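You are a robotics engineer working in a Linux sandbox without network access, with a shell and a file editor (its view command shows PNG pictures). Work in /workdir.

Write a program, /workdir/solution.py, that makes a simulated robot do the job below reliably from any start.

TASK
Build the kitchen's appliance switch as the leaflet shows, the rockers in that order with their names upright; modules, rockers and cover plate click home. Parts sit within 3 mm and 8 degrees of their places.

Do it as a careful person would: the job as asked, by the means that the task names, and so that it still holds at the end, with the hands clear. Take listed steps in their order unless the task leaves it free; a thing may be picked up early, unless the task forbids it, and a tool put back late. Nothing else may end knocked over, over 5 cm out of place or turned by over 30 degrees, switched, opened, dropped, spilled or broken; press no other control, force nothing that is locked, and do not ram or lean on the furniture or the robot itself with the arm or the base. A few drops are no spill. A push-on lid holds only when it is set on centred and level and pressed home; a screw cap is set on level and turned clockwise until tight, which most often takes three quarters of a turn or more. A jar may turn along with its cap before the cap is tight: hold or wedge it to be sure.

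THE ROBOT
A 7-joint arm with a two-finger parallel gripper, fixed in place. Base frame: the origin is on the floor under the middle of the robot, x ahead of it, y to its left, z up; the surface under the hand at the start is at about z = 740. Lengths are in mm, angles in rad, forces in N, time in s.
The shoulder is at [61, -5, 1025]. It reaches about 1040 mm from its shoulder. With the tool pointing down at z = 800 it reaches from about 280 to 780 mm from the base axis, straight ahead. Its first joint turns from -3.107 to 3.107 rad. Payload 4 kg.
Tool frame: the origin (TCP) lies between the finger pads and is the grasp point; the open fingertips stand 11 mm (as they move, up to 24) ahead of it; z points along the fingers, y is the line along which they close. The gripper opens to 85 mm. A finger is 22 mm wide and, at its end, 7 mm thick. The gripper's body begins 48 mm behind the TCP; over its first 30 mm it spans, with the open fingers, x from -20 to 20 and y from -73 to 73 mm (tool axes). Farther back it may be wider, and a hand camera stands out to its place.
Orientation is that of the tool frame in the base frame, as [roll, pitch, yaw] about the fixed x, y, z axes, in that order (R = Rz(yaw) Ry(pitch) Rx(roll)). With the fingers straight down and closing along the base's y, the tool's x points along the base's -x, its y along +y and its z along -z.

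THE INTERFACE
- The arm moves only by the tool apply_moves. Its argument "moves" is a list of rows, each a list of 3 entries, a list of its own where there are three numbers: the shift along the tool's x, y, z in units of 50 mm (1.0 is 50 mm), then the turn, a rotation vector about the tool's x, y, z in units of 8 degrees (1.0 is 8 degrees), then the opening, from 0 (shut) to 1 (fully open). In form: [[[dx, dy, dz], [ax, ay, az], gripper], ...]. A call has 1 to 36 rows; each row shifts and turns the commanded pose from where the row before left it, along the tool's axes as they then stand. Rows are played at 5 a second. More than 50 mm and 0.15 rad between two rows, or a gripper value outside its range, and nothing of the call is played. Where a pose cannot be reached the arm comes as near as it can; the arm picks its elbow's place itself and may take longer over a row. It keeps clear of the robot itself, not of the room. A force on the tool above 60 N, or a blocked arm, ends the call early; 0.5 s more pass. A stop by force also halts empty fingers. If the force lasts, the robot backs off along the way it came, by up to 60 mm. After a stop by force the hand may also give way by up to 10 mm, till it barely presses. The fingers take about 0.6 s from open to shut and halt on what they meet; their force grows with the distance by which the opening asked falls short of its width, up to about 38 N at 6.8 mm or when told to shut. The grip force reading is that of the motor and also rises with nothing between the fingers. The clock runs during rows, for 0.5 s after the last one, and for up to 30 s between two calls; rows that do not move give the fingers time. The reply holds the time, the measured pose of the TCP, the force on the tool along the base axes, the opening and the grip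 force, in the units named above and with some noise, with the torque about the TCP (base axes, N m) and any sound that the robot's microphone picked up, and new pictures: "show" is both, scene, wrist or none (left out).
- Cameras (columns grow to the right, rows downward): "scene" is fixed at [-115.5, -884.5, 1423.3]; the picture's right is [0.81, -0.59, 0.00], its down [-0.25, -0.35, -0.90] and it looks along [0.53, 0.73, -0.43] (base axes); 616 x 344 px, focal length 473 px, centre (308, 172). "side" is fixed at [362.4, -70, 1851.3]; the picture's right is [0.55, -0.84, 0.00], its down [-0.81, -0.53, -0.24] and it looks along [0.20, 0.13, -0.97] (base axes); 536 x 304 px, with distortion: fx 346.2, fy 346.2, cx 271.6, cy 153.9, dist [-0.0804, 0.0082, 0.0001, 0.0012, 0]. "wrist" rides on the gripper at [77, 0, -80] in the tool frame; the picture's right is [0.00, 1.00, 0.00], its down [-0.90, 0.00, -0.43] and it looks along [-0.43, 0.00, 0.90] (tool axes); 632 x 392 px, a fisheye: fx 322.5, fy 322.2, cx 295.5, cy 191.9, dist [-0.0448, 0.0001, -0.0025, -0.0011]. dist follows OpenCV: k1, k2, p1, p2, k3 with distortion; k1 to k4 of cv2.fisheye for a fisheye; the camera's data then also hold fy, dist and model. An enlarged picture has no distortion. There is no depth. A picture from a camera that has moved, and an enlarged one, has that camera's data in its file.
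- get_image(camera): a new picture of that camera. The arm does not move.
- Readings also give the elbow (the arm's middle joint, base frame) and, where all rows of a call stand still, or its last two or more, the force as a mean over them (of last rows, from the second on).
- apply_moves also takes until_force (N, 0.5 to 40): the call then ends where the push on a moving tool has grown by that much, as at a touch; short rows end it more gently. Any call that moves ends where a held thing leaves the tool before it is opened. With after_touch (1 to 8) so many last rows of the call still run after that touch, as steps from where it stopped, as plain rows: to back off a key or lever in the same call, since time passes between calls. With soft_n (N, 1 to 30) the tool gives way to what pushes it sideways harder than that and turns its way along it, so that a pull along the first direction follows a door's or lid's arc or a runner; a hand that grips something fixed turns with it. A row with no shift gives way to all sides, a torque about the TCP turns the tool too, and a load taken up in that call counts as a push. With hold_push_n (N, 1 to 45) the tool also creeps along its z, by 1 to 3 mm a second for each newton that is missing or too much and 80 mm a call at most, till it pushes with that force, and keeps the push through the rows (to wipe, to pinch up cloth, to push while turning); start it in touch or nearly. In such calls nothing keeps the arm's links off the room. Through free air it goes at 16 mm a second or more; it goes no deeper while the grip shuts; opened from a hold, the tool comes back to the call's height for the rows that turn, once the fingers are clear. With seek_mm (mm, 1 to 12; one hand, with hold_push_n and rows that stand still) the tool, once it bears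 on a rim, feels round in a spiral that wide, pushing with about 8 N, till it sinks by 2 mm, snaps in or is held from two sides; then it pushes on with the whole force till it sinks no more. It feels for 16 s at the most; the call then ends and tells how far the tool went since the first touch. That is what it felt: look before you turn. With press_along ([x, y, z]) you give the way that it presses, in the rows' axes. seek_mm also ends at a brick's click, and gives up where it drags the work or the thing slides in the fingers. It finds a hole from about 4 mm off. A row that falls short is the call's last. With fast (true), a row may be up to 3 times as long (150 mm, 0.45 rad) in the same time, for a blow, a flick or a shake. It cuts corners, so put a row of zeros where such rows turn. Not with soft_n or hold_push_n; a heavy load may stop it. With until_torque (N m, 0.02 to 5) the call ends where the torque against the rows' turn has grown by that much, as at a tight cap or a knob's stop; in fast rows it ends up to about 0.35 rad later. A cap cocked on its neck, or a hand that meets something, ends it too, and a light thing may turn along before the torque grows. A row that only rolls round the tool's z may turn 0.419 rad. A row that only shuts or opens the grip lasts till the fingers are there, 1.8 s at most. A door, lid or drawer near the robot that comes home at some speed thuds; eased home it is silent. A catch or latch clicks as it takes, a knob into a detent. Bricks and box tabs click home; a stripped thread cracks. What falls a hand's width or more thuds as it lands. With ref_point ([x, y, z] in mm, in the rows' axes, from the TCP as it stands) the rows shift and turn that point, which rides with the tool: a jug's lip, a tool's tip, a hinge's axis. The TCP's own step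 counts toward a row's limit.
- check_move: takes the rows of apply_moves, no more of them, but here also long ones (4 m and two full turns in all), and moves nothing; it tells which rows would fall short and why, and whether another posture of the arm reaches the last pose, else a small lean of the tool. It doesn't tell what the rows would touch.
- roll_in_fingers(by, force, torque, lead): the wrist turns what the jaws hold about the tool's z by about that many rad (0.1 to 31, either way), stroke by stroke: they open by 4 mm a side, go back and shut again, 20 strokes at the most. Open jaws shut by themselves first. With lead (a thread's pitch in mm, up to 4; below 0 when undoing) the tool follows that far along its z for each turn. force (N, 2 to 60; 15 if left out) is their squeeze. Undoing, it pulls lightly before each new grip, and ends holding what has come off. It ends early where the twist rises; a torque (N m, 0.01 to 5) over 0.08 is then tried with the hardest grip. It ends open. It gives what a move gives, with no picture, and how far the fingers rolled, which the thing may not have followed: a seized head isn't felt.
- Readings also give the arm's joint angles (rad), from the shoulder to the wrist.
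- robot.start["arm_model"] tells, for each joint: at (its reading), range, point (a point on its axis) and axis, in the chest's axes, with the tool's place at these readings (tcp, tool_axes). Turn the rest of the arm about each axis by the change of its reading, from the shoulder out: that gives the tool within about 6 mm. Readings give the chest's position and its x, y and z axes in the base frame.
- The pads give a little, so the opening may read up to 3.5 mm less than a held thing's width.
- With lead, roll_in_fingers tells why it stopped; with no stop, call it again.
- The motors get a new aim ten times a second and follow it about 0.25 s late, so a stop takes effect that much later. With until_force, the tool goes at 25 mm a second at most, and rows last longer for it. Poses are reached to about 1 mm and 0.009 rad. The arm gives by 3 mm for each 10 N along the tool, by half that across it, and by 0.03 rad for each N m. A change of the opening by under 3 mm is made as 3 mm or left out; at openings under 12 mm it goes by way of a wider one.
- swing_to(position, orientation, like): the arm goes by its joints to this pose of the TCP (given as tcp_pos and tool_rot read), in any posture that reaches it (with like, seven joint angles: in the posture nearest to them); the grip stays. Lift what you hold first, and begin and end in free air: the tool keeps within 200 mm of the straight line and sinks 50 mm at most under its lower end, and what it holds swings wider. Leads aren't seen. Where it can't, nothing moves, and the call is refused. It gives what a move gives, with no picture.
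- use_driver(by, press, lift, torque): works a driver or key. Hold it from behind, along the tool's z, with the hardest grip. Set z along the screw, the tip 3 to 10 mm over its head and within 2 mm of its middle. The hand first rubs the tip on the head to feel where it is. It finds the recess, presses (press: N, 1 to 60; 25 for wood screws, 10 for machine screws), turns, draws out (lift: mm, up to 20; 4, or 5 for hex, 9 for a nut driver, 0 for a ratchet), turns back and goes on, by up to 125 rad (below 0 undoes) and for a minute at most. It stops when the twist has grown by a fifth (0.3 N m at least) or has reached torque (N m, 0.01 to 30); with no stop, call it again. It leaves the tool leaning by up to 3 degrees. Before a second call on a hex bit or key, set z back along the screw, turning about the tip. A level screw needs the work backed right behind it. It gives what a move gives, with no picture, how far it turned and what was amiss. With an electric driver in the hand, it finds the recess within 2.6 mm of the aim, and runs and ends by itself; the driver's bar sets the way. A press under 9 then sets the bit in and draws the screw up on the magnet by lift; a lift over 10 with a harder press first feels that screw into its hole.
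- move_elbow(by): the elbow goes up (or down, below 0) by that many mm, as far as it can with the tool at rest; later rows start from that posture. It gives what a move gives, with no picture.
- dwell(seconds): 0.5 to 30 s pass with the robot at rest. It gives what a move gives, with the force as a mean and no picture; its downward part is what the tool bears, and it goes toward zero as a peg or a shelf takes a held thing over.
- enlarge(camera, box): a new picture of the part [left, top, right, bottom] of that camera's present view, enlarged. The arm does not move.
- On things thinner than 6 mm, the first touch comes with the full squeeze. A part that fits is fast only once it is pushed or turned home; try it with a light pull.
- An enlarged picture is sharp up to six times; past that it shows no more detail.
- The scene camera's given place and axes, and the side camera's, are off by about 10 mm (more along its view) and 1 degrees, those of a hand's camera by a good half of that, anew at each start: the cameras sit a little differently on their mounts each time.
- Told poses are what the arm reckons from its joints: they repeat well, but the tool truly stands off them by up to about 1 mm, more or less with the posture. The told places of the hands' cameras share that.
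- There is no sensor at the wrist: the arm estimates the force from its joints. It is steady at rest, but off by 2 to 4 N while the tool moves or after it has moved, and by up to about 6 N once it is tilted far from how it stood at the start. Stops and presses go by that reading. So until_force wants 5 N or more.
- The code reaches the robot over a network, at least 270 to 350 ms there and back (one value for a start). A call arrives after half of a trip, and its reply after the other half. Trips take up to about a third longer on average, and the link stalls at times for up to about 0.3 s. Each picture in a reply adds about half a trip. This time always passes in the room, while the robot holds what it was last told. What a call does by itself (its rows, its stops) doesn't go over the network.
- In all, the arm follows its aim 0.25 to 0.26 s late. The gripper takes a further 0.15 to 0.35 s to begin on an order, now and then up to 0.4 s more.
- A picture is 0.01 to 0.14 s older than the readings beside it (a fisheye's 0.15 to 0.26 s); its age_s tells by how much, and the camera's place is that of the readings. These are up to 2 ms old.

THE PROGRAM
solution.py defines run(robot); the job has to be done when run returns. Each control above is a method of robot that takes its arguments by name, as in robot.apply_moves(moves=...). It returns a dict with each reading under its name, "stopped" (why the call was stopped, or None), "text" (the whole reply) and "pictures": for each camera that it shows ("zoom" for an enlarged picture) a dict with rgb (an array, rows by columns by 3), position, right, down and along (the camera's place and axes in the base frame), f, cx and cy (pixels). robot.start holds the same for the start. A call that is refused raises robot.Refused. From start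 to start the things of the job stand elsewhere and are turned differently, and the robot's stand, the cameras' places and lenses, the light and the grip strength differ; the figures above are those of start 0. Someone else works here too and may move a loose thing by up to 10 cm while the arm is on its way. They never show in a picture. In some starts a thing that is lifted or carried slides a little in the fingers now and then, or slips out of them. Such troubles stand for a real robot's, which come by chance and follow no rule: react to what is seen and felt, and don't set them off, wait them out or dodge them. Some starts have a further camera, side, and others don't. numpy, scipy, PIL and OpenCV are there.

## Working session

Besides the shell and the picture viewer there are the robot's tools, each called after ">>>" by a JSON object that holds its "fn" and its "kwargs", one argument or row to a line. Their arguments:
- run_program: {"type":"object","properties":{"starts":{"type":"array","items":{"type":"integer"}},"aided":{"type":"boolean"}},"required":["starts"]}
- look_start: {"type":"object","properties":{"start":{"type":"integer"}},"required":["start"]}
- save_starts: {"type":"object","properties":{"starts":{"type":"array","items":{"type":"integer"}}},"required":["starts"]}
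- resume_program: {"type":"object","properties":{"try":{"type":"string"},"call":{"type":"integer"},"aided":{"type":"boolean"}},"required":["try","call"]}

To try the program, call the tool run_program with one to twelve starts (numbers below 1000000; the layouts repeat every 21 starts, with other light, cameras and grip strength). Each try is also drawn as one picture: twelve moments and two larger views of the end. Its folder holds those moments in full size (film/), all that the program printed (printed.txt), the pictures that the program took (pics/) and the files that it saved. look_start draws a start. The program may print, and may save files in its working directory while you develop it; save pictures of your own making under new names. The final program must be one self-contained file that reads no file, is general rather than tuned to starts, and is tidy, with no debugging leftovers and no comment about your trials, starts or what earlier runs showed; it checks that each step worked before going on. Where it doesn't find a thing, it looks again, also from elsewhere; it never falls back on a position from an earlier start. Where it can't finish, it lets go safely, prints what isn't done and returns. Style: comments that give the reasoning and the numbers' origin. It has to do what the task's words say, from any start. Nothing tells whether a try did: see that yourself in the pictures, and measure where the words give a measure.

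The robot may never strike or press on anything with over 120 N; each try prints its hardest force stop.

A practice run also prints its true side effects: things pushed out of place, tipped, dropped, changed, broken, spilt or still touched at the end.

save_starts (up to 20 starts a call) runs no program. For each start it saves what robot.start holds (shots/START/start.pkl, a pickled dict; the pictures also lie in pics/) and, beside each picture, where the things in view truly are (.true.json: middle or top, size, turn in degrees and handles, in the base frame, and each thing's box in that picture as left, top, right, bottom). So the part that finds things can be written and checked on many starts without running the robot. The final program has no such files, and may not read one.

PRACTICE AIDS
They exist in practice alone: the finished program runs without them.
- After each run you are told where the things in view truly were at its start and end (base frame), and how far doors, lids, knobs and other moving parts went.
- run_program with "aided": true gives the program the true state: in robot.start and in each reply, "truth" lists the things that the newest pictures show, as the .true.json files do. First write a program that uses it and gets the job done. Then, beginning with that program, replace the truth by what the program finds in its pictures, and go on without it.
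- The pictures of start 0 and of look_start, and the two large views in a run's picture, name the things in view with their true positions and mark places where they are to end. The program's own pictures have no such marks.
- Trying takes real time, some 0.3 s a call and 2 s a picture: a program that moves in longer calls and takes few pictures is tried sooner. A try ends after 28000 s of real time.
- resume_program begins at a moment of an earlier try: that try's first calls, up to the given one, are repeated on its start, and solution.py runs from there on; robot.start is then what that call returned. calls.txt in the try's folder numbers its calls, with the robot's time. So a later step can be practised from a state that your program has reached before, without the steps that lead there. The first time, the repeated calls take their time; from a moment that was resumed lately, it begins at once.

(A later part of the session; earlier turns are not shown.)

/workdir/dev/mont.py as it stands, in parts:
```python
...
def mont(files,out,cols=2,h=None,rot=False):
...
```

```bash
cd /workdir; cat dev/src/40_arm.py; cat dev/sweep_exp.py; cat dev/mont.py
```

```text
# ---------------------------------------------------------------- the arm

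DOWN = turn(np.pi * X)      # fingers straight down, the camera toward +x
HAND_LENGTH = 310           # from the wrist's centre to the TCP, by the arm's model
# The arm swings its elbow aside when a wrist joint comes within about 0.3 rad
# of its end, and it is slow and soft when stretched, so plans keep inside this.
JOINT_LOW = np.array([-2.7, -1.9, -2.7, 0.22, -2.7, -1.85, -2.7])
JOINT_HIGH = np.array([2.7, 1.9, 2.7, 2.35, 2.7, 1.85, 2.7])
ROW_MM, ROW_RAD = 45.0, 0.14    # a little under the limits of one row


def hand_spheres(gap):
    """Spheres (x, y, z, radius in tool axes) that cover fingers, body and camera."""
    tip, face = fingertip(gap), gap / 2
    half = [(x, face + 3.75, tip - back, 4.0) for x in (-7, 0, 7) for back in (4, 13, 23, 33)]
    half += [(0, face + 8, tip - 13, 7.5), (0, face + 9, tip - 27, 8.5),
             (0, face + 12, tip - 44, 14), (0, face + 22, tip - 54, 14),
             (0, face / 2 + 40, -58, 15), (0, 58, -78, 20), (0, face / 2 + 8, -50, 20),
             (0, 12, -86, 38), (84, 12, -96, 27)]
    middle = [(0, 0, -125, 45), (0, 0, -165, 48), (55, 0, -128, 28), (48, 0, -160, 30)]
    half = np.array(half, float)
    return np.vstack([half, half * [1, -1, 1, 1], middle])


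class Chain:
    """The arm's kinematics, for many postures at once."""

    def __init__(self, start):
        model = start["arm_model"]
        chest = pose(np.array(start["chest axes"]).T, start["chest position"])
        self.zero = np.array(model["at"])
        self.points = carry(chest, model["point"])
        self.axes = unit(np.array(model["axis"]) @ chest[:3, :3].T)
        self.cross = np.array([np.cross(np.eye(3), axis) for axis in self.axes])
        axes = Rotation.from_matrix(np.array(model["tool_axes"]).T).as_matrix()
        self.tool = chest @ pose(axes, model["tcp"])
        self.hub = self.points[0] * [1, 1, 0]       # on the floor, under the first joint

    def forward(self, joints):
        """The tool's poses, and each joint's point and axis."""
        moved = np.tile(np.eye(4), (len(joints), 1, 1))
        link = moved.copy()
        points, axes = np.empty((2, len(joints), 7, 3))
        for i, (point, cross) in enumerate(zip(self.points, self.cross)):
            points[:, i] = moved[:, :3, :3] @ point + moved[:, :3, 3]
            axes[:, i] = moved[:, :3, :3] @ self.axes[i]
            angle = (joints[:, i] - self.zero[i])[:, None, None]
            link[:, :3, :3] = np.eye(3) + np.sin(angle) * cross + (1 - np.cos(angle)) * (cross @ cross)
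            link[:, :3, 3] = point - link[:, :3, :3] @ point
            moved = moved @ link
        return moved @ self.tool, points, axes

    def approach(self, joints, goals, rounds, free=np.ones(7)):
        """Move toward the goals by least joint motion, as the arm itself does.

        Gives the joints, their points, and whether each goal was met inside the limits.
        """
        for i in range(rounds + 1):
            tools, points, axes = self.forward(joints)
            twist = Rotation.from_matrix(goals[:, :3, :3] @ tools[:, :3, :3].transpose(0, 2, 1))
            error = np.hstack([(goals[:, :3, 3] - tools[:, :3, 3]) / 1000, twist.as_rotvec()])
            if i == rounds:
                break
            lever = np.cross(axes, tools[:, None, :3, 3] - points) / 1000
            columns = np.concatenate([lever, axes], 2) * free[:, None]
            square = columns.transpose(0, 2, 1) @ columns + 2e-5 * np.eye(6)
            step = (columns @ np.linalg.solve(square, error[..., None]))[..., 0]
            joints = joints + step / np.maximum(1, np.abs(step).max(1, keepdims=True) / 0.35)
        return joints, points, (length(error[:, :3]) < 0.002) & (length(error[:, 3:]) < 0.01)

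    def solve(self, goals):
        """Postures with the elbow on top for these tool poses, their points, and which exist."""
        wrist = goals[:, :3, 3] - HAND_LENGTH * goals[:, :3, 2] - self.hub
        bearing = np.arctan2(wrist[:, 1], wrist[:, 0])
        joints = np.tile([0, 0.8, 0, 1.2, 0, 1.0, 0], (len(goals), 1))
        joints[:, 0] = bearing
        joints[:, 6] = wrap(self.twists(goals) + heading((goals[:, :3, 3] - self.hub).T) - bearing)
        joints, points, met = self.approach(joints, goals, 16, np.array([1, 1, 0.3, 1, 1, 1, 1]))
        return joints, points, met & self.allows(joints)

    @staticmethod
    def allows(joints, now=None):
        """Inside the planning limits, or at least no further out than now."""
        low = JOINT_LOW if now is None else np.minimum(JOINT_LOW, now - 0.06)
        high = JOINT_HIGH if now is None else np.maximum(JOINT_HIGH, now + 0.06)
        return ((joints > low) & (joints < high)).all(-1)

    def twists(self, tools):
        return self.to_polar(tools)[:, 5]

    def to_polar(self, tools):
        """Radius, bearing, height, the tool's lean (a level rotation vector) and its twist.

        Lean and twist count from 'straight down, camera outward', where the last
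        joint is at zero; a path that is straight in these numbers suits the arm.
        """
        offset = tools[:, :3, 3] - self.hub
        bearing = heading(offset.T)
        local = Rotation.from_rotvec(np.outer(-bearing, Z)).as_matrix() @ tools[:, :3, :3]
        axis = np.cross(-Z, local[:, :, 2])
        lean = unit(axis) * np.arctan2(length(axis), -local[:, 2, 2])[:, None]
        upright = Rotation.from_rotvec(-lean).as_matrix() @ local
        return np.c_[length(offset[:, :2]), bearing, offset[:, 2], lean[:, :2], heading(upright[:, :, 0].T)]

    def from_polar(self, polar):
        radius, bearing, height, lean_x, lean_y, twist = np.atleast_2d(polar).T
        rotation = (Rotation.from_rotvec(np.outer(bearing, Z))
                    * Rotation.from_rotvec(np.c_[lean_x, lean_y, 0 * twist])
                    * Rotation.from_rotvec(np.outer(twist, Z)))
        tools = np.tile(np.eye(4), (len(radius), 1, 1))
        tools[:, :3, :3] = rotation.as_matrix() @ DOWN[:3, :3]
        tools[:, :3, 3] = self.hub + np.c_[radius * np.cos(bearing), radius * np.sin(bearing), height]
        return tools

    @staticmethod
    def spheres(points):
        """Centres of spheres along upper arm, forearm and wrist."""
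        spans = [(1, 3, np.linspace(0.3, 1, 8)), (3, 5, np.linspace(0.15, 1, 7)), (5, 6, np.array([0.3, 0.6]))]
        return np.concatenate([points[:, None, a] + (points[:, b] - points[:, a])[:, None] * share[:, None]
                               for a, b, share in spans], 1)


def line(a, b, step_mm=ROW_MM):
    """Poses on the straight way from a to b, one for each row."""
    step = difference(a, b)
    count = int(np.ceil(max(length(step[:3]) / step_mm, length(step[3:]) / ROW_RAD, 1e-6)))
    return [a @ nudge(step * (i + 1) / count) for i in range(count)]


import pickle
def fingertip(gap): return 24.4-57.15+np.sqrt(57.15**2-(gap/2-5.6)**2)
def run(robot):
    ch=Chain(robot.start);log=[robot.start];last=robot.start
    def tool(r): return pose(Rotation.from_euler('xyz',r['tool_rot']).as_matrix(),r['tcp_pos'])
    aim=tool(last)
    def play(path,**k):
        nonlocal aim,last
        rows=[]
        for p in path:
            d=difference(aim,p);aim=p;rows.append([list(d[:3]/50),list(d[3:]/(8*DEG)),1.0])
        rows+=[[[0,0,0],[0,0,0],1.0]]*1
        while rows:
            last=robot.apply_moves(moves=rows[:36],**(k if len(rows)<=36 else {}));rows=rows[36:]
        print(last['time_s'],np.round(difference(aim,tool(last)),3),last['joint angles'],last['stopped'])
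        log.append(last)
    def polar(*pts):
        a=ch.to_polar(aim[None])[0];q7=last['joint angles'][6];a[5]=q7+wrap(a[5]-q7);out=[]
        for b in pts:
            b=np.array(b,float);f=ch.from_polar(a+np.linspace(0,1,41)[:,None]*(b-a))
            ds=np.array([difference(u,v) for u,v in zip(f,f[1:])]);n=int(np.ceil(40*max(length(ds[:,:3]).max()/ROW_MM,length(ds[:,3:]).max()/ROW_RAD)))
            out+=list(ch.from_polar(a+(np.arange(n)[:,None]+1)/n*(b-a)));a=b
        return out
    a=ch.to_polar(aim[None])[0];q7=last['joint angles'][6];a[5]=q7+wrap(a[5]-q7);print(a,q7)
    s=np.sign(a[1]);up=a.copy();up[2]=max(a[2],1080)
    for i,b in enumerate((s*0.8,0,-s*0.8)):
        play(polar(*([up] if i==0 else []),[520,b,1150,0,-34*DEG,0]),show='wrist')
        if i==1:
            c=robot.start['pictures']['scene'];d=np.array(last['tcp_pos'])+[-30,0,90]-c['position'];u=c['f']*d@c['right']/(d@c['along'])+c['cx'];v=c['f']*d@c['down']/(d@c['along'])+c['cy']
            if v>30:log.append(robot.enlarge(camera='scene',box=[int(max(u-80,0)),int(max(v-50,0)),int(min(u+80,615)),int(v+50)]))
    pickle.dump(log,open('log.pkl','wb'))
import sys,cv2,numpy as np
def mont(files,out,cols=2,h=None,rot=False):
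    ims=[cv2.imread(f) if isinstance(f,str) else f for f in files]
    if rot: ims=[i[::-1,::-1] for i in ims]
    if h: ims=[cv2.resize(i,(int(i.shape[1]*h/i.shape[0]),h),interpolation=cv2.INTER_CUBIC) for i in ims]
    W=max(i.shape[1] for i in ims);H=max(i.shape[0] for i in ims)
    rows=(len(ims)+cols-1)//cols
    M=np.zeros((rows*H,cols*W,3),np.uint8)
    for k,i in enumerate(ims):
        M[k//cols*H:k//cols*H+i.shape[0],k%cols*W:k%cols*W+i.shape[1]]=i
        if isinstance(files[k],str): cv2.putText(M,files[k].split('/')[-1][:-4],(k%cols*W+3,k//cols*H+14),0,0.5,(0,255,255),1)
    cv2.imwrite(out,M)
if __name__=='__main__':
    mont(sys.argv[4:],sys.argv[1],int(sys.argv[2]),abs(int(sys.argv[3])) or None,int(sys.argv[3])<0)
```

```bash
cd /workdir; cat dev/meas.py; cat dev/dims2.py | head -120
```

```text
import pickle,numpy as np,cv2,sys
from scipy.spatial.transform import Rotation as Rot
from scipy.optimize import least_squares
from scipy.ndimage import map_coordinates
L=pickle.load(open('runs/004_start0/log.pkl','rb'))
def T(R=np.eye(3),p=(0,0,0)):
    M=np.eye(4);M[:3,:3]=R;M[:3,3]=p;return M
def ex(v): return T(Rot.from_rotvec(v[3:]).as_matrix(),v[:3])
V=[];last=None
for tag,name,k,r,cp,cR in L:
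    if name=='apply_moves': last=r
    if name=='enlarge':
        p=r['pictures']['zoom']
        R=Rot.from_matrix(np.array([p['right'],p['down'],p['along']]).T).as_matrix()
        V.append(dict(tag=tag,T=T(R,p['position']),f=p['f'],cx=p['cx'],cy=p['cy'],rgb=p['rgb'],gap=last['finger_gap'],tool=T(Rot.from_euler('xyz',last['tool_rot']).as_matrix(),last['tcp_pos']),q=last['joint angles']))
def ray(v,uv): return v['T'][:3,:3]@np.array([(uv[0]-v['cx'])/v['f'],(uv[1]-v['cy'])/v['f'],1])
def tri(*obs):
    A=np.zeros((3,3));b=np.zeros(3)
    for v,uv in obs:
        d=ray(v,uv);d/=np.linalg.norm(d);P=np.eye(3)-np.outer(d,d);A+=P;b+=P@v['T'][:3,3]
    return np.linalg.solve(A,b)
def onz(v,uv,z):
    d=ray(v,uv);o=v['T'][:3,3];return o+d*(z-o[2])/d[2]
if __name__=='__main__':
    for i,v in enumerate(V): print(i,v['tag'],v['rgb'].shape,round(v['f']),end=' | ')
    print()
    print(np.round(np.linalg.inv(V[0]['tool'])@V[0]['T'],4));print(np.round(np.linalg.inv(V[5]['tool'])@V[5]['T'],4))
    s=632/470
    a,b=V[1],V[3]
    A=lambda x,y:(x*s,y*s); B=lambda x,y:((x-470)*s,y*s)
    for n,pa,pb in [('c1',(430,214),(622,57)),('c2',(57,217),(645,374)),('c3',(86,287),(744,374)),('c4',(396,285),(755,56)),('i1',(380,224),(639,109)),('i3',(124,280),(734,345)),('pin',(391,262),(689,90)),('pin',(95,264),(694,364)),('screw',(443,149),(618,17))]:
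        print(n,np.round(tri((a,A(*pa)),(b,B(*pb))),1))
    for n,pa in [('board',(11,128)),('tri',(242,135)),('tri',(213,153)),('tri',(271,152)),('scr',(41,152))]: print(n,np.round(onz(a,A(*pa),748),1))
    for n,pa in [('board',(623,364)),('board',(769,364))]: print(n,np.round(onz(b,B(*pa),748),1))
import sys,json;sys.path.insert(0,'dev')
import dims
from dims import *
X0,ob,ds=pickle.load(open('dev/dims.pkl','rb'));dims.X=X0
for n in OB: OB[n][1:]=ob[n]
for v,d in zip(V,ds): v['d']=d
for nm,tag in (('020','module'),('024','module'),('027','module2'),('031','rocker')):
    p=json.load(open(f'runs/003_start0/pics/{nm}_zoom.json'));rgb=cv2.imread(f'runs/003_start0/pics/{nm}_zoom.png')[:,:,::-1]
    R=Rot.from_matrix(np.array([p['right'],p['down'],p['along']]).T).as_matrix()
    V.append(dict(tag=tag,T=T(R,p['position']),f=p['f'],cx=p['cx'],cy=p['cy'],rgb=rgb,d=np.zeros(6),im=cv2.GaussianBlur(np.sqrt(rgb.astype(np.float32)+4),(0,0),1.2)))
OB['module'][1]=np.array([12,21,8,10,17.8,28,1.5,1.5,6,10,4,1.])
Rm=Z(72)@Rot.from_euler('y',86,degrees=True).as_matrix()
OB['module'][2]=T(Rm,np.array([573,418,752])+Rm@[0,0,8])
OB['rocker'][1]=np.array([11.5,15,12,1,1,6,1.5,9.])
for r in (22,14,10): solve(['box','module','rocker'],r,False)
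for r in (10,8,6,4): solve(['box','module','rocker'],r,True)
for n,o in OB.items(): print(n,np.round(o[1],2),np.round(o[2][:3,3],2),np.round(o[2][:3,2],3))
draw([35,36,26,27,24,38],'dev/a.png')
im=[ (255*(V[i]['rgb'][:,:,::-1]/255.)**.5).astype(np.uint8) for i in (28,31,34)]
cv2.imwrite('dev/b.png',np.hstack([cv2.resize(im[0][200:480,0:200],None,fx=3,fy=3,interpolation=cv2.INTER_CUBIC),cv2.resize(im[1][180:460,100:300],None,fx=3,fy=3,interpolation=cv2.INTER_CUBIC),cv2.resize(im[2][180:460,210:410],None,fx=3,fy=3,interpolation=cv2.INTER_CUBIC)]))
```

```bash
cd /workdir; cat dev/dims.py; cat dev/exp1.py; cat shots/0/pics/*wrist*.true.json | head -c 3000; ls shots/0/pics
```

```text
import sys;sys.path.insert(0,'dev')
from meas import *
def ring(hx,hy,z,cx=0): return np.array([[cx-hx,-hy,z],[cx+hx,-hy,z],[cx+hx,hy,z],[cx-hx,hy,z]],float)
def loop(r): return [(r[i],r[(i+1)%len(r)]) for i in range(len(r))]
def posts(a,b): return list(zip(a,b))
def circ(r,z,cx,n=12): 
    a=np.arange(n)*2*np.pi/n; return np.c_[cx+r*np.cos(a)*1.023,r*np.sin(a)*1.023,np.full(n,z)]
def hull(*rs):
    from scipy.spatial import ConvexHull
    return np.unique(np.round(ConvexHull(np.vstack(rs)).equations,6),axis=0)
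def slab(x0,x1,y0,y1,z0,z1): return hull(ring((x1-x0)/2,(y1-y0)/2,z0)+[(x0+x1)/2,(y0+y1)/2,0],ring((x1-x0)/2,(y1-y0)/2,z1)+[(x0+x1)/2,(y0+y1)/2,0])
def box(d,solid=False):
    hx,hy,H,ix,iy,bx,by,bz,px,pr,pz,bo=d
    top,foot,inner=ring(hx,hy,H),ring(hx,hy,bz),ring(ix,iy,H)
    b1=ring(bx,by,bz)+[0,bo,0];b0=ring(bx,by,0)+[0,bo,0]
    if solid: return [slab(-hx,-ix,-hy,hy,bz,H),slab(ix,hx,-hy,hy,bz,H),slab(-hx,hx,iy,hy,bz,H),slab(-hx,hx,-hy,-iy,bz,H),hull(b0,b1)]
    return loop(top)+loop(inner)+loop(foot)+posts(top,foot)+loop(b1)+loop(b0)+loop(circ(pr,H+pz,px))+loop(circ(pr,H+pz,-px))+loop(ring(ix,iy,bz))
def frame(d,solid=False):
    hx,hy,H,pitch,wx,wy,px,pr,wz=d
    if solid: return [slab(-hx,hx,wy,hy,0,H),slab(-hx,hx,-hy,-wy,0,H),slab(-hx,-2*pitch-wx,-hy,hy,0,H),slab(2*pitch+wx,hx,-hy,hy,0,H)]+[slab((k-2)*pitch+wx,(k-1)*pitch-wx,-hy,hy,0,wz) for k in range(4)]
    E=loop(ring(hx,hy,H))+loop(ring(hx,hy,0))+posts(ring(hx,hy,H),ring(hx,hy,0))+loop(circ(pr,H,px))+loop(circ(pr,H,-px))
    for k in range(5): E+=loop(ring(wx,wy,wz,(k-2)*pitch))+loop(ring(wx,wy,0,(k-2)*pitch))
    return E
def cover(d,solid=False):
    hx,hy,H,wx,wy,t=d
    if solid: return [slab(-hx,hx,wy,hy,H-t,H),slab(-hx,hx,-hy,-wy,H-t,H),slab(-hx,-wx,-hy,hy,H-t,H),slab(wx,hx,-hy,hy,H-t,H),slab(-hx,hx,-hy,-hy+2,0,H),slab(-hx,hx,hy-2,hy,0,H),slab(-hx,-hx+2,-hy,hy,0,H),slab(hx-2,hx,-hy,hy,0,H)]
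    return loop(ring(hx,hy,H))+loop(ring(hx,hy,0))+posts(ring(hx,hy,H),ring(hx,hy,0))+loop(ring(wx,wy,H))
def rocker(d,solid=False):
    hx,hy,H,c,cz,bx,by,bo=d
    a,b,t=ring(hx,hy,0),ring(hx,hy,H-cz),ring(hx-c,hy-c,H)
    if solid: return [hull(a,b,t)]
    return loop(a)+loop(b)+loop(t)+posts(a,b)+loop(ring(bx,by,H)+[0,bo,0])
def module(d,solid=False):
    fx,fy,fz,bx,by,bz,c,cz,nx,ny,nz,nc=d   # origin under the flange
    f0,f1=ring(fx,fy,0),ring(fx,fy,fz)
    b1,b0,bb=ring(bx,by,0),ring(bx,by,-bz+cz),ring(bx-c,by-c,-bz)
    n0,n1,n2=ring(nx,ny,fz),ring(nx,ny,fz+nz-nc),ring(nx-nc,ny-nc,fz+nz)
    if solid: return [hull(f0,f1),hull(b1,b0,bb),hull(n0,n1,n2)]
    return loop(f0)+loop(f1)+posts(f0,f1)+posts(b1,b0)+loop(b0)+loop(bb)+posts(b0,bb)+loop(n0)+loop(n1)+loop(n2)+posts(n0,n1)+posts(n1,n2)
def Z(a): return Rot.from_euler('z',a,degrees=True).as_matrix()
OB={'box':[box,[86,28.5,53,64,22.5,116,47,8,73.5,1.8,7,0],T(Z(-89.6),[648.6,79.5,740])],
    'frame':[frame,[84,25,8,25,10.8,18,74,3.8,7],T(Z(7),[480,233,740])],
    'cover':[cover,[88,29,20,63,16,3],T(Z(2),[623,-169,740])],
    'rocker':[rocker,[11.5,15,12,1,1,6,1.7,8],T(Z(160),[555,52,740])],
    'module':[module,[12,21,8,10,17,28,1.5,1.5,6,10,4,1],T(Z(-108+180)@Rot.from_euler('z',90,degrees=True).as_matrix().T@np.eye(3),[573,418,752])]}
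Rm=Z(72)@Rot.from_euler('y',86,degrees=True).as_matrix()
OB['module'][2]=T(Rm,np.array([573,418,752])+Rm@[0,0,8])
for v in V:
    if v['tag']=='pin': v['tag']='box'
    v['im']=cv2.GaussianBlur(np.sqrt(v['rgb'].astype(np.float32)+4),(0,0),1.0); v['d']=np.zeros(6)
def proj(v,Pc): return np.c_[v['f']*Pc[:,0]/Pc[:,2]+v['cx']-.5,v['f']*Pc[:,1]/Pc[:,2]+v['cy']-.5]
def match(v,fn,d,M,rng):
    E=np.array(fn(d));ids=[];ts=[]
    for i,e in enumerate(E):
        l=np.linalg.norm(e[1]-e[0]);n=max(1,int(l/(14*M[2,3]/v['f'])))
        ids+=[i]*n;ts+=list((np.arange(n)+.5)/n)
    ids=np.array(ids);ts=np.array(ts)[:,None]
    P=E[ids,0]*(1-ts)+E[ids,1]*ts;D=E[ids,1]-E[ids,0]
    eye=np.linalg.inv(M)[:3,3];vis=np.ones(len(P),bool)
    for S in fn(d,True):
        a=P@S[:,:3].T+S[:,3]+0.08;b=(eye-P)@S[:,:3].T
        with np.errstate(all='ignore'): t=-a/b
        lo=np.where(b<0,t,0).max(1);hi=np.where(b>0,t,1).min(1)
        vis&=~(np.maximum(lo,0)<hi)
    f=lambda X:proj(v,X@M[:3,:3].T+M[:3,3])
    uv=f(P);tn=f(P+D*1e-3)-uv;tn/=np.linalg.norm(tn,axis=1)[:,None];n=np.c_[-tn[:,1],tn[:,0]]
    vis&=(uv>8).all(1)&(uv<624).all(1)
    ids,ts,uv,tn,n=ids[vis],ts[vis],uv[vis],tn[vis],n[vis]
    s=np.arange(-rng-1,rng+1.01,0.5)
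    pr=0
    for k in (-3,-1.5,0,1.5,3):
        G=(uv[:,None]+s[None,:,None]*n[:,None]+k*tn[:,None]).astype(np.float32)
        pr=pr+cv2.remap(v['im'],G[...,0],G[...,1],cv2.INTER_CUBIC,borderMode=cv2.BORDER_REPLICATE)/5
    g=np.linalg.norm(pr[:,2:]-pr[:,:-2],axis=2);s=s[1:-1]
    pk=(g[:,1:-1]>=g[:,2:])&(g[:,1:-1]>=g[:,:-2])
    sc=np.minimum(g[:,1:-1],0.8)*pk*np.exp(-(s[1:-1]/rng)**2*1.5);j=sc.argmax(1)+1;r=np.arange(len(j))
    a,b,c=g[r,j-1],g[r,j],g[r,j+1];off=s[j]+0.25*(a-c)/(a-2*b+c-1e-9)
    ok=(b>0.15)&pk[r,j-1]
    return dict(ids=ids[ok],ts=ts[ok],uv=(uv+off[:,None]*n)[ok],n=n[ok],all=uv)
X=np.zeros(6)
def solve(names,rng,free_dims,sig=(0.6,0.002)):
    global X
    vs=[v for v in V if v['tag'] in names and not v.get('skip')]
    def camM(v,X,dv,To): return np.linalg.inv(v['T']@ex(X)@ex(dv))@To
    ms=[match(v,OB[v['tag']][0],OB[v['tag']][1],camM(v,X,v['d'],OB[v['tag']][2]),rng) for v in vs]
    x0=[X]+[np.r_[np.zeros(6),OB[n][1]] for n in names]+[v['d'] for v in vs]
    cut=np.cumsum([len(a) for a in x0])[:-1]
    def res(x):
        p=np.split(x,cut);out=[p[0]/np.r_[5,5,5,.01,.01,.01]];E={};To={}
        for n,q in zip(names,p[1:]):
            E[n]=np.array(OB[n][0](q[6:]));To[n]=OB[n][2]@ex(q[:6])
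            out.append((q[6:]-OB[n][1])/(3 if free_dims else 1e-3))
            if n!='module': out.append(To[n][:2,2]/1e-4); out.append([(To[n][2,3]-740)/0.05])
        for v,m,dv in zip(vs,ms,p[1+len(names):]):
            e=E[v['tag']];P=e[m['ids'],0]*(1-m['ts'])+e[m['ids'],1]*m['ts'];M=camM(v,p[0],dv,To[v['tag']])
            r=((proj(v,P@M[:3,:3].T+M[:3,3])-m['uv'])*m['n']).sum(1);c=max(rng/5,0.6)
            m['r']=r
            out.append(np.sign(r)*np.sqrt(np.log1p((r/c)**2)));out.append(dv/np.repeat(sig,3))
        return np.concatenate(out)
    x=least_squares(res,np.concatenate(x0),x_scale='jac',max_nfev=8).x;res(x);p=np.split(x,cut);X=p[0]
    for n,q in zip(names,p[1:]): OB[n][2]=OB[n][2]@ex(q[:6]);OB[n][1]=q[6:]
    for v,dv,m in zip(vs,p[1+len(names):],ms): v['d']=dv;v['m']=m
    print(rng,'X',np.round(X[:3],2),np.round(X[3:]*1e3,1),[round(float(np.median(abs(m['r']))),2) for m in ms],flush=True)
def draw(ii,out):
    ims=[]
    for i in ii:
        v=V[i];o=OB[v['tag']];M=np.linalg.inv(v['T']@ex(X)@ex(v['d']))@o[2];m=match(v,o[0],o[1],M,3)
        im=(255*(v['rgb'][:,:,::-1]/255.)**.6).astype(np.uint8).copy()
        for u in m['all']: cv2.circle(im,tuple(int(a*16) for a in u),20,(0,0,255),-1,cv2.LINE_AA,4)
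        ims.append(im)
    from mont import mont; mont(ims,out,3)
if __name__=='__main__':
    V[9]['skip']=V[10]['skip']=V[15]['skip']=V[16]['skip']=True
    for r in (20,12,8): solve(['box'],r,True)
    for r in (8,5): solve(['box','frame','cover'],r,r<6)
    for v in V: v['skip']=False
    for r in (16,8,4): solve(['box','frame','cover','rocker','module'],r,r<10)
    for n,o in OB.items(): print(n,np.round(o[1],2),np.round(o[2][:3,3],2),np.round(Rot.from_matrix(o[2][:3,:3]).as_euler('xyz',degrees=True),2))
    for v in V[:28]: print(v['tag'],np.round(v['T'][:3,:3]@v['d'][:3],2),np.round(v['T'][:3,:3]@v['d'][3:]*1e3,1),end=' | ')
    pickle.dump((X,{n:o[1:] for n,o in OB.items()},[v['d'] for v in V]),open('dev/dims.pkl','wb'))
    draw([1,10,15,16,19,23,25,26,27],'dev/a.png')
class K:
    def __init__(s,st):
        m=st['arm_model'];s.at=np.array(m['at']);s.Pt=np.array(m['point'])+st['chest position'];s.Ax=np.array(m['axis']);s.Ax/=np.linalg.norm(s.Ax,axis=1)[:,None]
        s.tcp=np.array(m['tcp'])+st['chest position'];s.TA=np.array(m['tool_axes']).T
    def fk(s,q):
        R=np.eye(3);t=np.zeros(3);P=[];A=[]
        for i in range(7):
            P.append(R@s.Pt[i]+t);A.append(R@s.Ax[i]);r=Rot.from_rotvec(s.Ax[i]*(q[i]-s.at[i])).as_matrix();t=t+R@(s.Pt[i]-r@s.Pt[i]);R=R@r
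        return R@s.tcp+t,R@s.TA,np.array(P),np.array(A)
    def ik(s,p,R):
        best=None
        w=p-R[:,2]*310
        for q7 in (-2,0,2):
            q=np.array([np.arctan2(w[1],w[0]-60),0.8,0,1.2,0,1.1,q7]);W=np.array([1,1,0,1,1,1,1.])
            for k in range(60):
                x,X,P,A=s.fk(q);J=np.vstack([np.cross(A,x-P).T/1000,A.T]);e=np.r_[(p-x)/1000,Rot.from_matrix(R@X.T).as_rotvec()]
                d=W*(J.T@np.linalg.solve((J*W)@J.T+1e-4*np.eye(6),e));q+=d*min(1,0.3/abs(d).max())
            q[6]=(q[6]+np.pi)%(2*np.pi)-np.pi
            c=np.linalg.norm(e)*1000+abs(q[4])+abs(q[6])*.1
            if best is None or c<best[0]: best=(c,q)
        return best[1]
def Z(a): return Rot.from_euler('z',a,degrees=True).as_matrix()
def tip(g): return 24.4-57.15+np.sqrt(57.15**2-(g/2-5.6)**2)
def lean(yaw,t): return down(yaw)@Rot.from_euler('y',t,degrees=True).as_matrix()
class B(A):
    def swing(s,p,R,tag='swing'):
        p=np.array(p,float);q=s.k.ik(p,R);q0=np.array(s.last['joint angles']);t0=s.last['time_s']
        r=s.call('swing_to',tag,position=list(p),orientation=list(Rot.from_matrix(R).as_euler('xyz')),like=list(q))
        x,X=s.pose();s.cp,s.cR=p,R
        print(tag,'dt',round(r['time_s']-t0,1),'maxdq',round(abs(q-q0).max(),2),'q',np.round(q,2),'qerr',round(abs(r['joint angles']-q).max(),3),'err',np.round(x-p,1),np.round(Rot.from_matrix(X@R.T).as_rotvec(),4),r['stopped'])
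    def to(s,p,R=None,g=None,tag='',step=40,still=0,**k):
        if g is not None: s.g=g/85
        if R is None: R=s.cR
        p=np.array(p,float);t0=s.last['time_s']
        rows=s.rows(p,R,s.g,step,(s.cp,s.cR))+[[[0,0,0],[0,0,0],s.g]]*still
        s.cp,s.cR=p,R
        r=s.call('apply_moves',tag,moves=rows,**k);q,Q=s.pose()
        print(tag,'dt',round(r['time_s']-t0,1),'z',q[2],'err',np.round(q-p,1),np.round(Rot.from_matrix(Q@R.T).as_rotvec()*1e3,0),r['stopped'],'F',r['ft_force'],'gap',r['finger_gap'],r['finger_force'],{k:v for k,v in r.items() if k not in KEYS})
        if r['stopped']: s.cp,s.cR=q,Q
        return r
    def dz(s,d,**k): return s.to(s.cp+[0,0,d],**k)
    def grip(s,g,tag='grip'): return s.to(s.cp,g=g,tag=tag)
KEYS={'stopped','text','time_s','tcp_pos','tool_rot','ft_force','moment','finger_gap','finger_force','joint angles','elbow','chest position','chest axes','pictures','mean force',"joints allow a turn about the tool's z of",'truth'}
{"time_s": 0.0, "things": [{"name": "grid frame", "centre": [480.0, 233.0, 744.0], "size": [168.0, 50.0, 8.0], "yaw": -173.0, "tilt": 0, "foot_top_z": [740.0, 748.0], "box": [280, 113, 327, 221]}, {"name": "switch module", "centre": [573.0, 418.0, 752.0], "size": [24.0, 42.0, 40.0], "yaw": -108.0, "tilt": 86, "foot_top_z": [738.0, 765.0], "box": [398, 208, 429, 240]}, {"name": "switch module", "centre": [878.0, 377.0, 752.0], "size": [24.0, 42.0, 40.0], "yaw": -47.0, "tilt": 86, "foot_top_z": [738.0, 765.0], "box": [355, 328, 380, 350]}, {"name": "switch module", "centre": [653.0, 314.0, 752.0], "size": [24.0, 42.0, 40.0], "yaw": -33.0, "tilt": 86, "foot_top_z": [738.0, 765.0], "box": [335, 249, 365, 278]}, {"name": "switch module", "centre": [748.0, 223.0, 752.0], "size": [24.0, 42.0, 40.0], "yaw": -82.0, "tilt":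 86, "foot_top_z": [738.0, 765.0], "box": [286, 290, 309, 314]}, {"name": "switch module", "centre": [714.0, 570.0, 752.0], "size": [24.0, 42.0, 40.0], "yaw": -51.0, "tilt": 86, "foot_top_z": [738.0, 765.0], "box": [453, 264, 479, 292]}, {"name": "red hob rocker", "centre": [598.0, -104.0, 746.0], "size": [23.0, 30.0, 12.0], "yaw": 101.0, "tilt": 0, "foot_top_z": [740.0, 752.0], "box": [113, 223, 132, 243]}, {"name": "orange oven rocker", "centre": [555.0, 52.0, 746.0], "size": [23.0, 30.0, 12.0], "yaw": 160.0, "tilt": 0, "foot_top_z": [740.0, 752.0], "box": [184, 204, 205, 224]}, {"name": "blue fridge rocker", "centre": [681.0, -341.0, 746.0], "size": [23.0, 30.0, 12.0], "yaw": -13.0, "tilt": 0, "foot_top_z": [740.0, 752.0], "box": [48, 251, 62, 266]}, {"name": "green washer rocker", "centre": [480.0, 13.0, 746.0], "size": [23.0, 30.0, 12.0], "yaw": 112.0, "tilt": 0, "foot_top_z": [740.0, 752.0], "box": [154, 161, 177, 184]}, {"name": "yellow hood rocker", "centre": [795.0, 103.0, 746.0], "size": [23.0, 30.0, 12.0], "yaw": -156.0, "tilt": 0, "foot_top_z": [740.0, 752.0], "box": [230, 308, 249, 323]}, {"name": "steel cover plate", "centre": [623.0, -169.0, 750.0], "size": [176.0, 58.0, 20.0], "yaw": 2.0, "tilt": 0, "foot_top_z": [740.0, 760.0], "box": [72, 200, 127, 284]}]}000_scene.json
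000_scene.png
000_scene.true.json
000_side.json
000_side.png
000_side.true.json
000_wrist.json
000_wrist.png
000_wrist.true.json
```

```bash
cd /workdir; cat > dev/v6.py <<'E'
import pickle,sys,numpy as np,cv2
sys.path.insert(0,'dev')
from mont import mont
ims=[]
for s in map(int,sys.argv[1:]):
    L=pickle.load(open(f'runs/006_start{s}/log.pkl','rb'))
    for r in L[1:]:
        if 'wrist' in r['pictures']: ims.append(np.ascontiguousarray(r['pictures']['wrist']['rgb'][:,:,::-1]))
mont(ims,'dev/a.png',3)
E
python dev/v6.py 0 1 2; python - <<'E'
import pickle
L=pickle.load(open('/workdir/runs/006_start0/log.pkl','rb'))
print({k:(v if k not in('pictures','text','truth') else '..') for k,v in L[1].items()})
print({k:(v if k!='rgb' else v.shape) for k,v in L[1]['pictures']['wrist'].items()})
print(L[1]['truth'][:3])
print(L[0].keys())
E
```

```text
{'stopped': None, 'text': '..', 'time_s': 4.5, 'tcp_pos': [422.1, 373.0, 1149.7], 'tool_rot': [-3.138, -0.593, 0.798], 'ft_force': [-0.1, 0.5, 0.4], 'moment': [-0.19, 0.16, -0.14], 'finger_gap': 85.1, 'finger_force': 0.0, 'joint angles': [0.466, 0.098, -0.368, 1.599, 0.061, 0.857, -0.049], 'elbow': [97.9, 12.0, 1444.0], "joints allow a turn about the tool's z of": [2.967, -3.142], 'chest position': [0.1, 0.1, 1024.8], 'chest axes': [[1.0, 0.0, 0.0], [0.0, 1.0, 0.0], [0.0, 0.0, 1.0]], 'truth': '..', 'pictures': '..'}
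{'position': array([ 435.7,  386.5, 1259.1]), 'right': array([ 0.7175, -0.6965, -0.0022]), 'down': array([-0.6891, -0.7094, -0.1483]), 'along': array([ 0.1018,  0.108 , -0.9889]), 'f': 322.5, 'cx': 295.5, 'cy': 191.9, 'fy': 322.2, 'dist': array([-0.0448,  0.0001, -0.0025, -0.0011]), 'model': 'fisheye', 'age_s': 0.23, 'rgb': (392, 632, 3)}
[{'name': 'grid frame', 'centre': [480.0, 233.0, 744.0], 'size': [168.0, 50.0, 8.0], 'yaw': -173.0, 'tilt': 0, 'foot_top_z': [740.0, 748.0]}, {'name': 'switch module', 'centre': [573.0, 418.0, 752.0], 'size': [24.0, 42.0, 40.0], 'yaw': -108.0, 'tilt': 86, 'foot_top_z': [738.0, 765.0]}, {'name': 'switch module', 'centre': [878.0, 377.0, 752.0], 'size': [24.0, 42.0, 40.0], 'yaw': -47.0, 'tilt': 86, 'foot_top_z': [738.0, 765.0]}]
dict_keys(['stopped', 'text', 'time_s', 'tcp_pos', 'tool_rot', 'ft_force', 'moment', 'finger_gap', 'finger_force', 'joint angles', 'elbow', 'chest position', 'chest axes', 'truth', 'pictures', 'arm_model'])
```

View /workdir/dev/a.png

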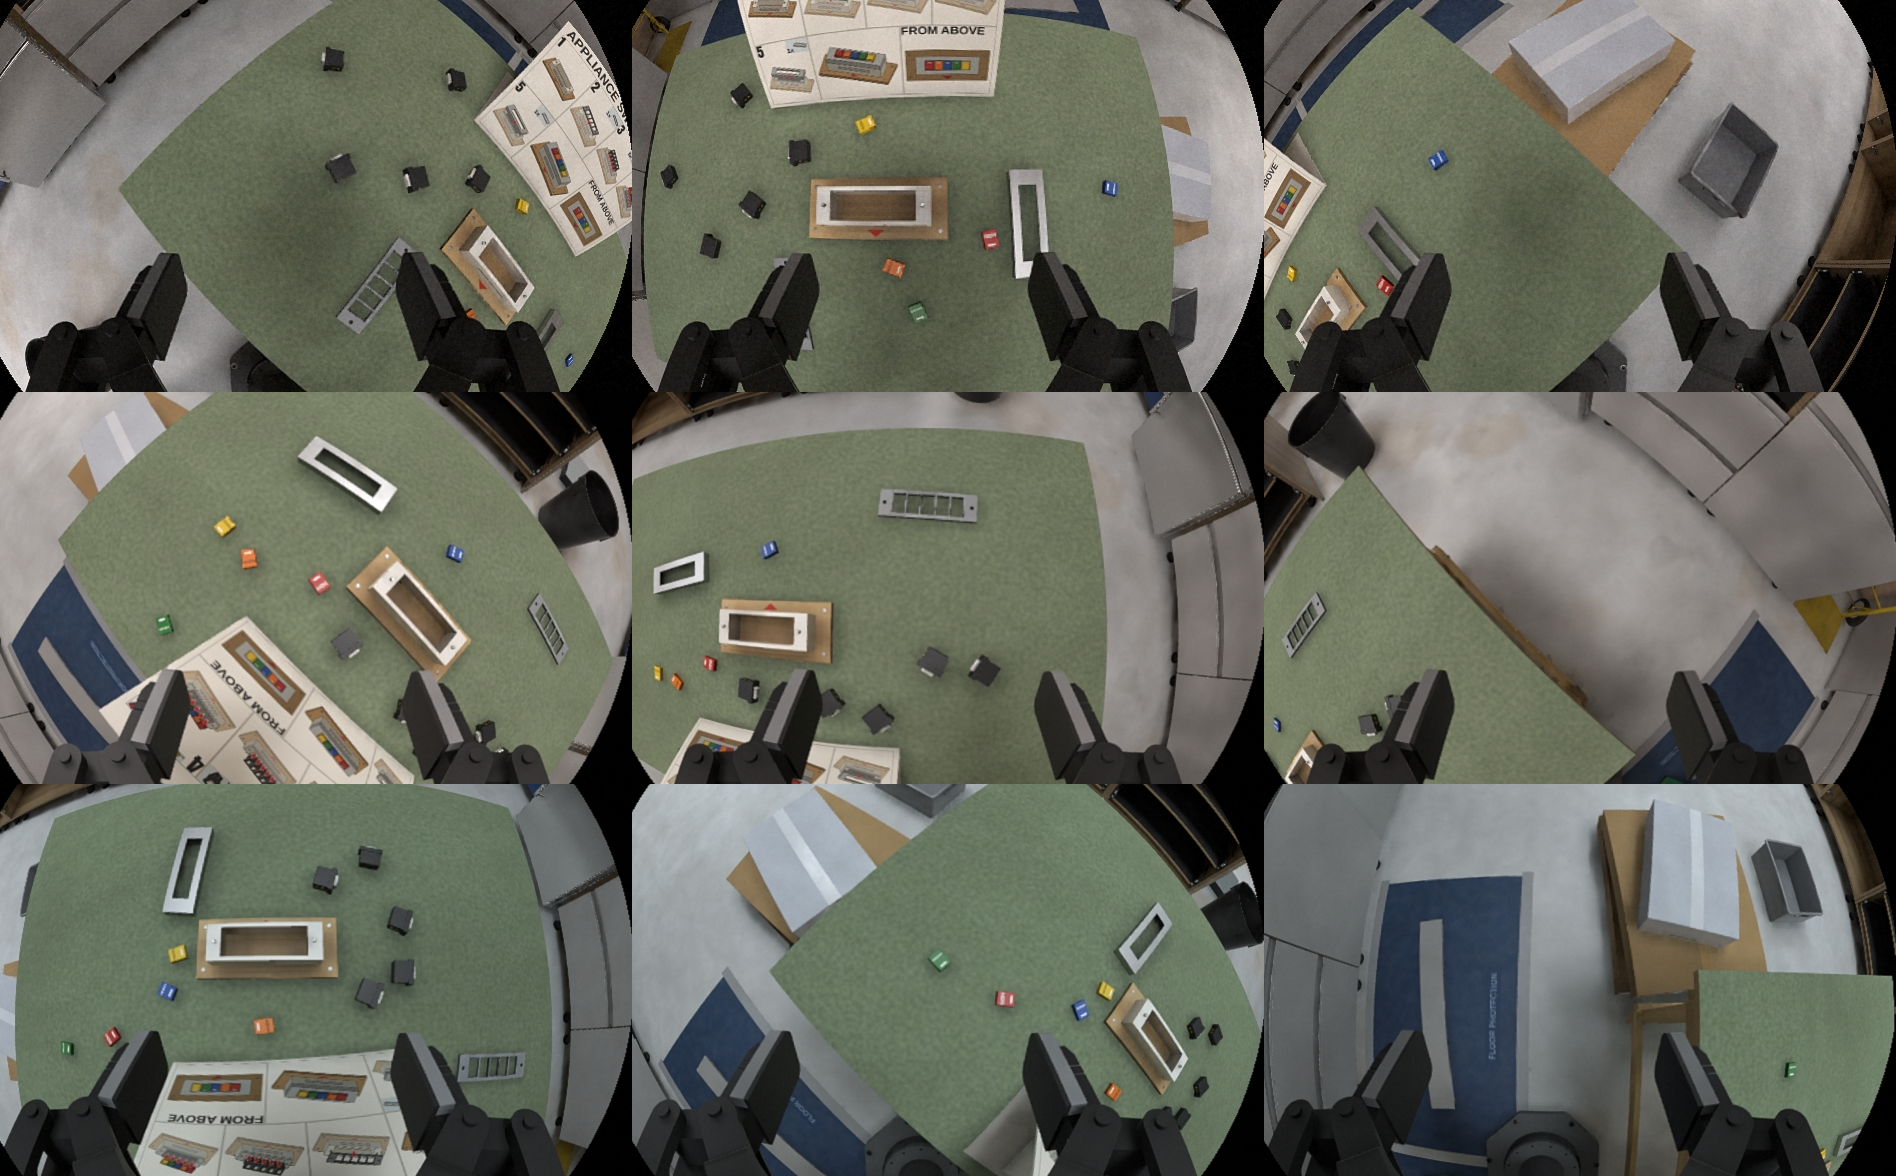

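```bash
cd /workdir; python dev/v6.py 3 4 5 6; python -c "
import cv2;im=cv2.imread('dev/a.png');cv2.imwrite('dev/a.png',cv2.resize(im,None,fx=.75,fy=.75,interpolation=cv2.INTER_AREA))"; cp dev/a.png dev/b.png;  python dev/v6.py 7 8 9 10 11; python -c "
import cv2;im=cv2.imread('dev/a.png');cv2.imwrite('dev/a.png',cv2.resize(im,None,fx=.7,fy=.7,interpolation=cv2.INTER_AREA))"
```

```text
(no output)
```

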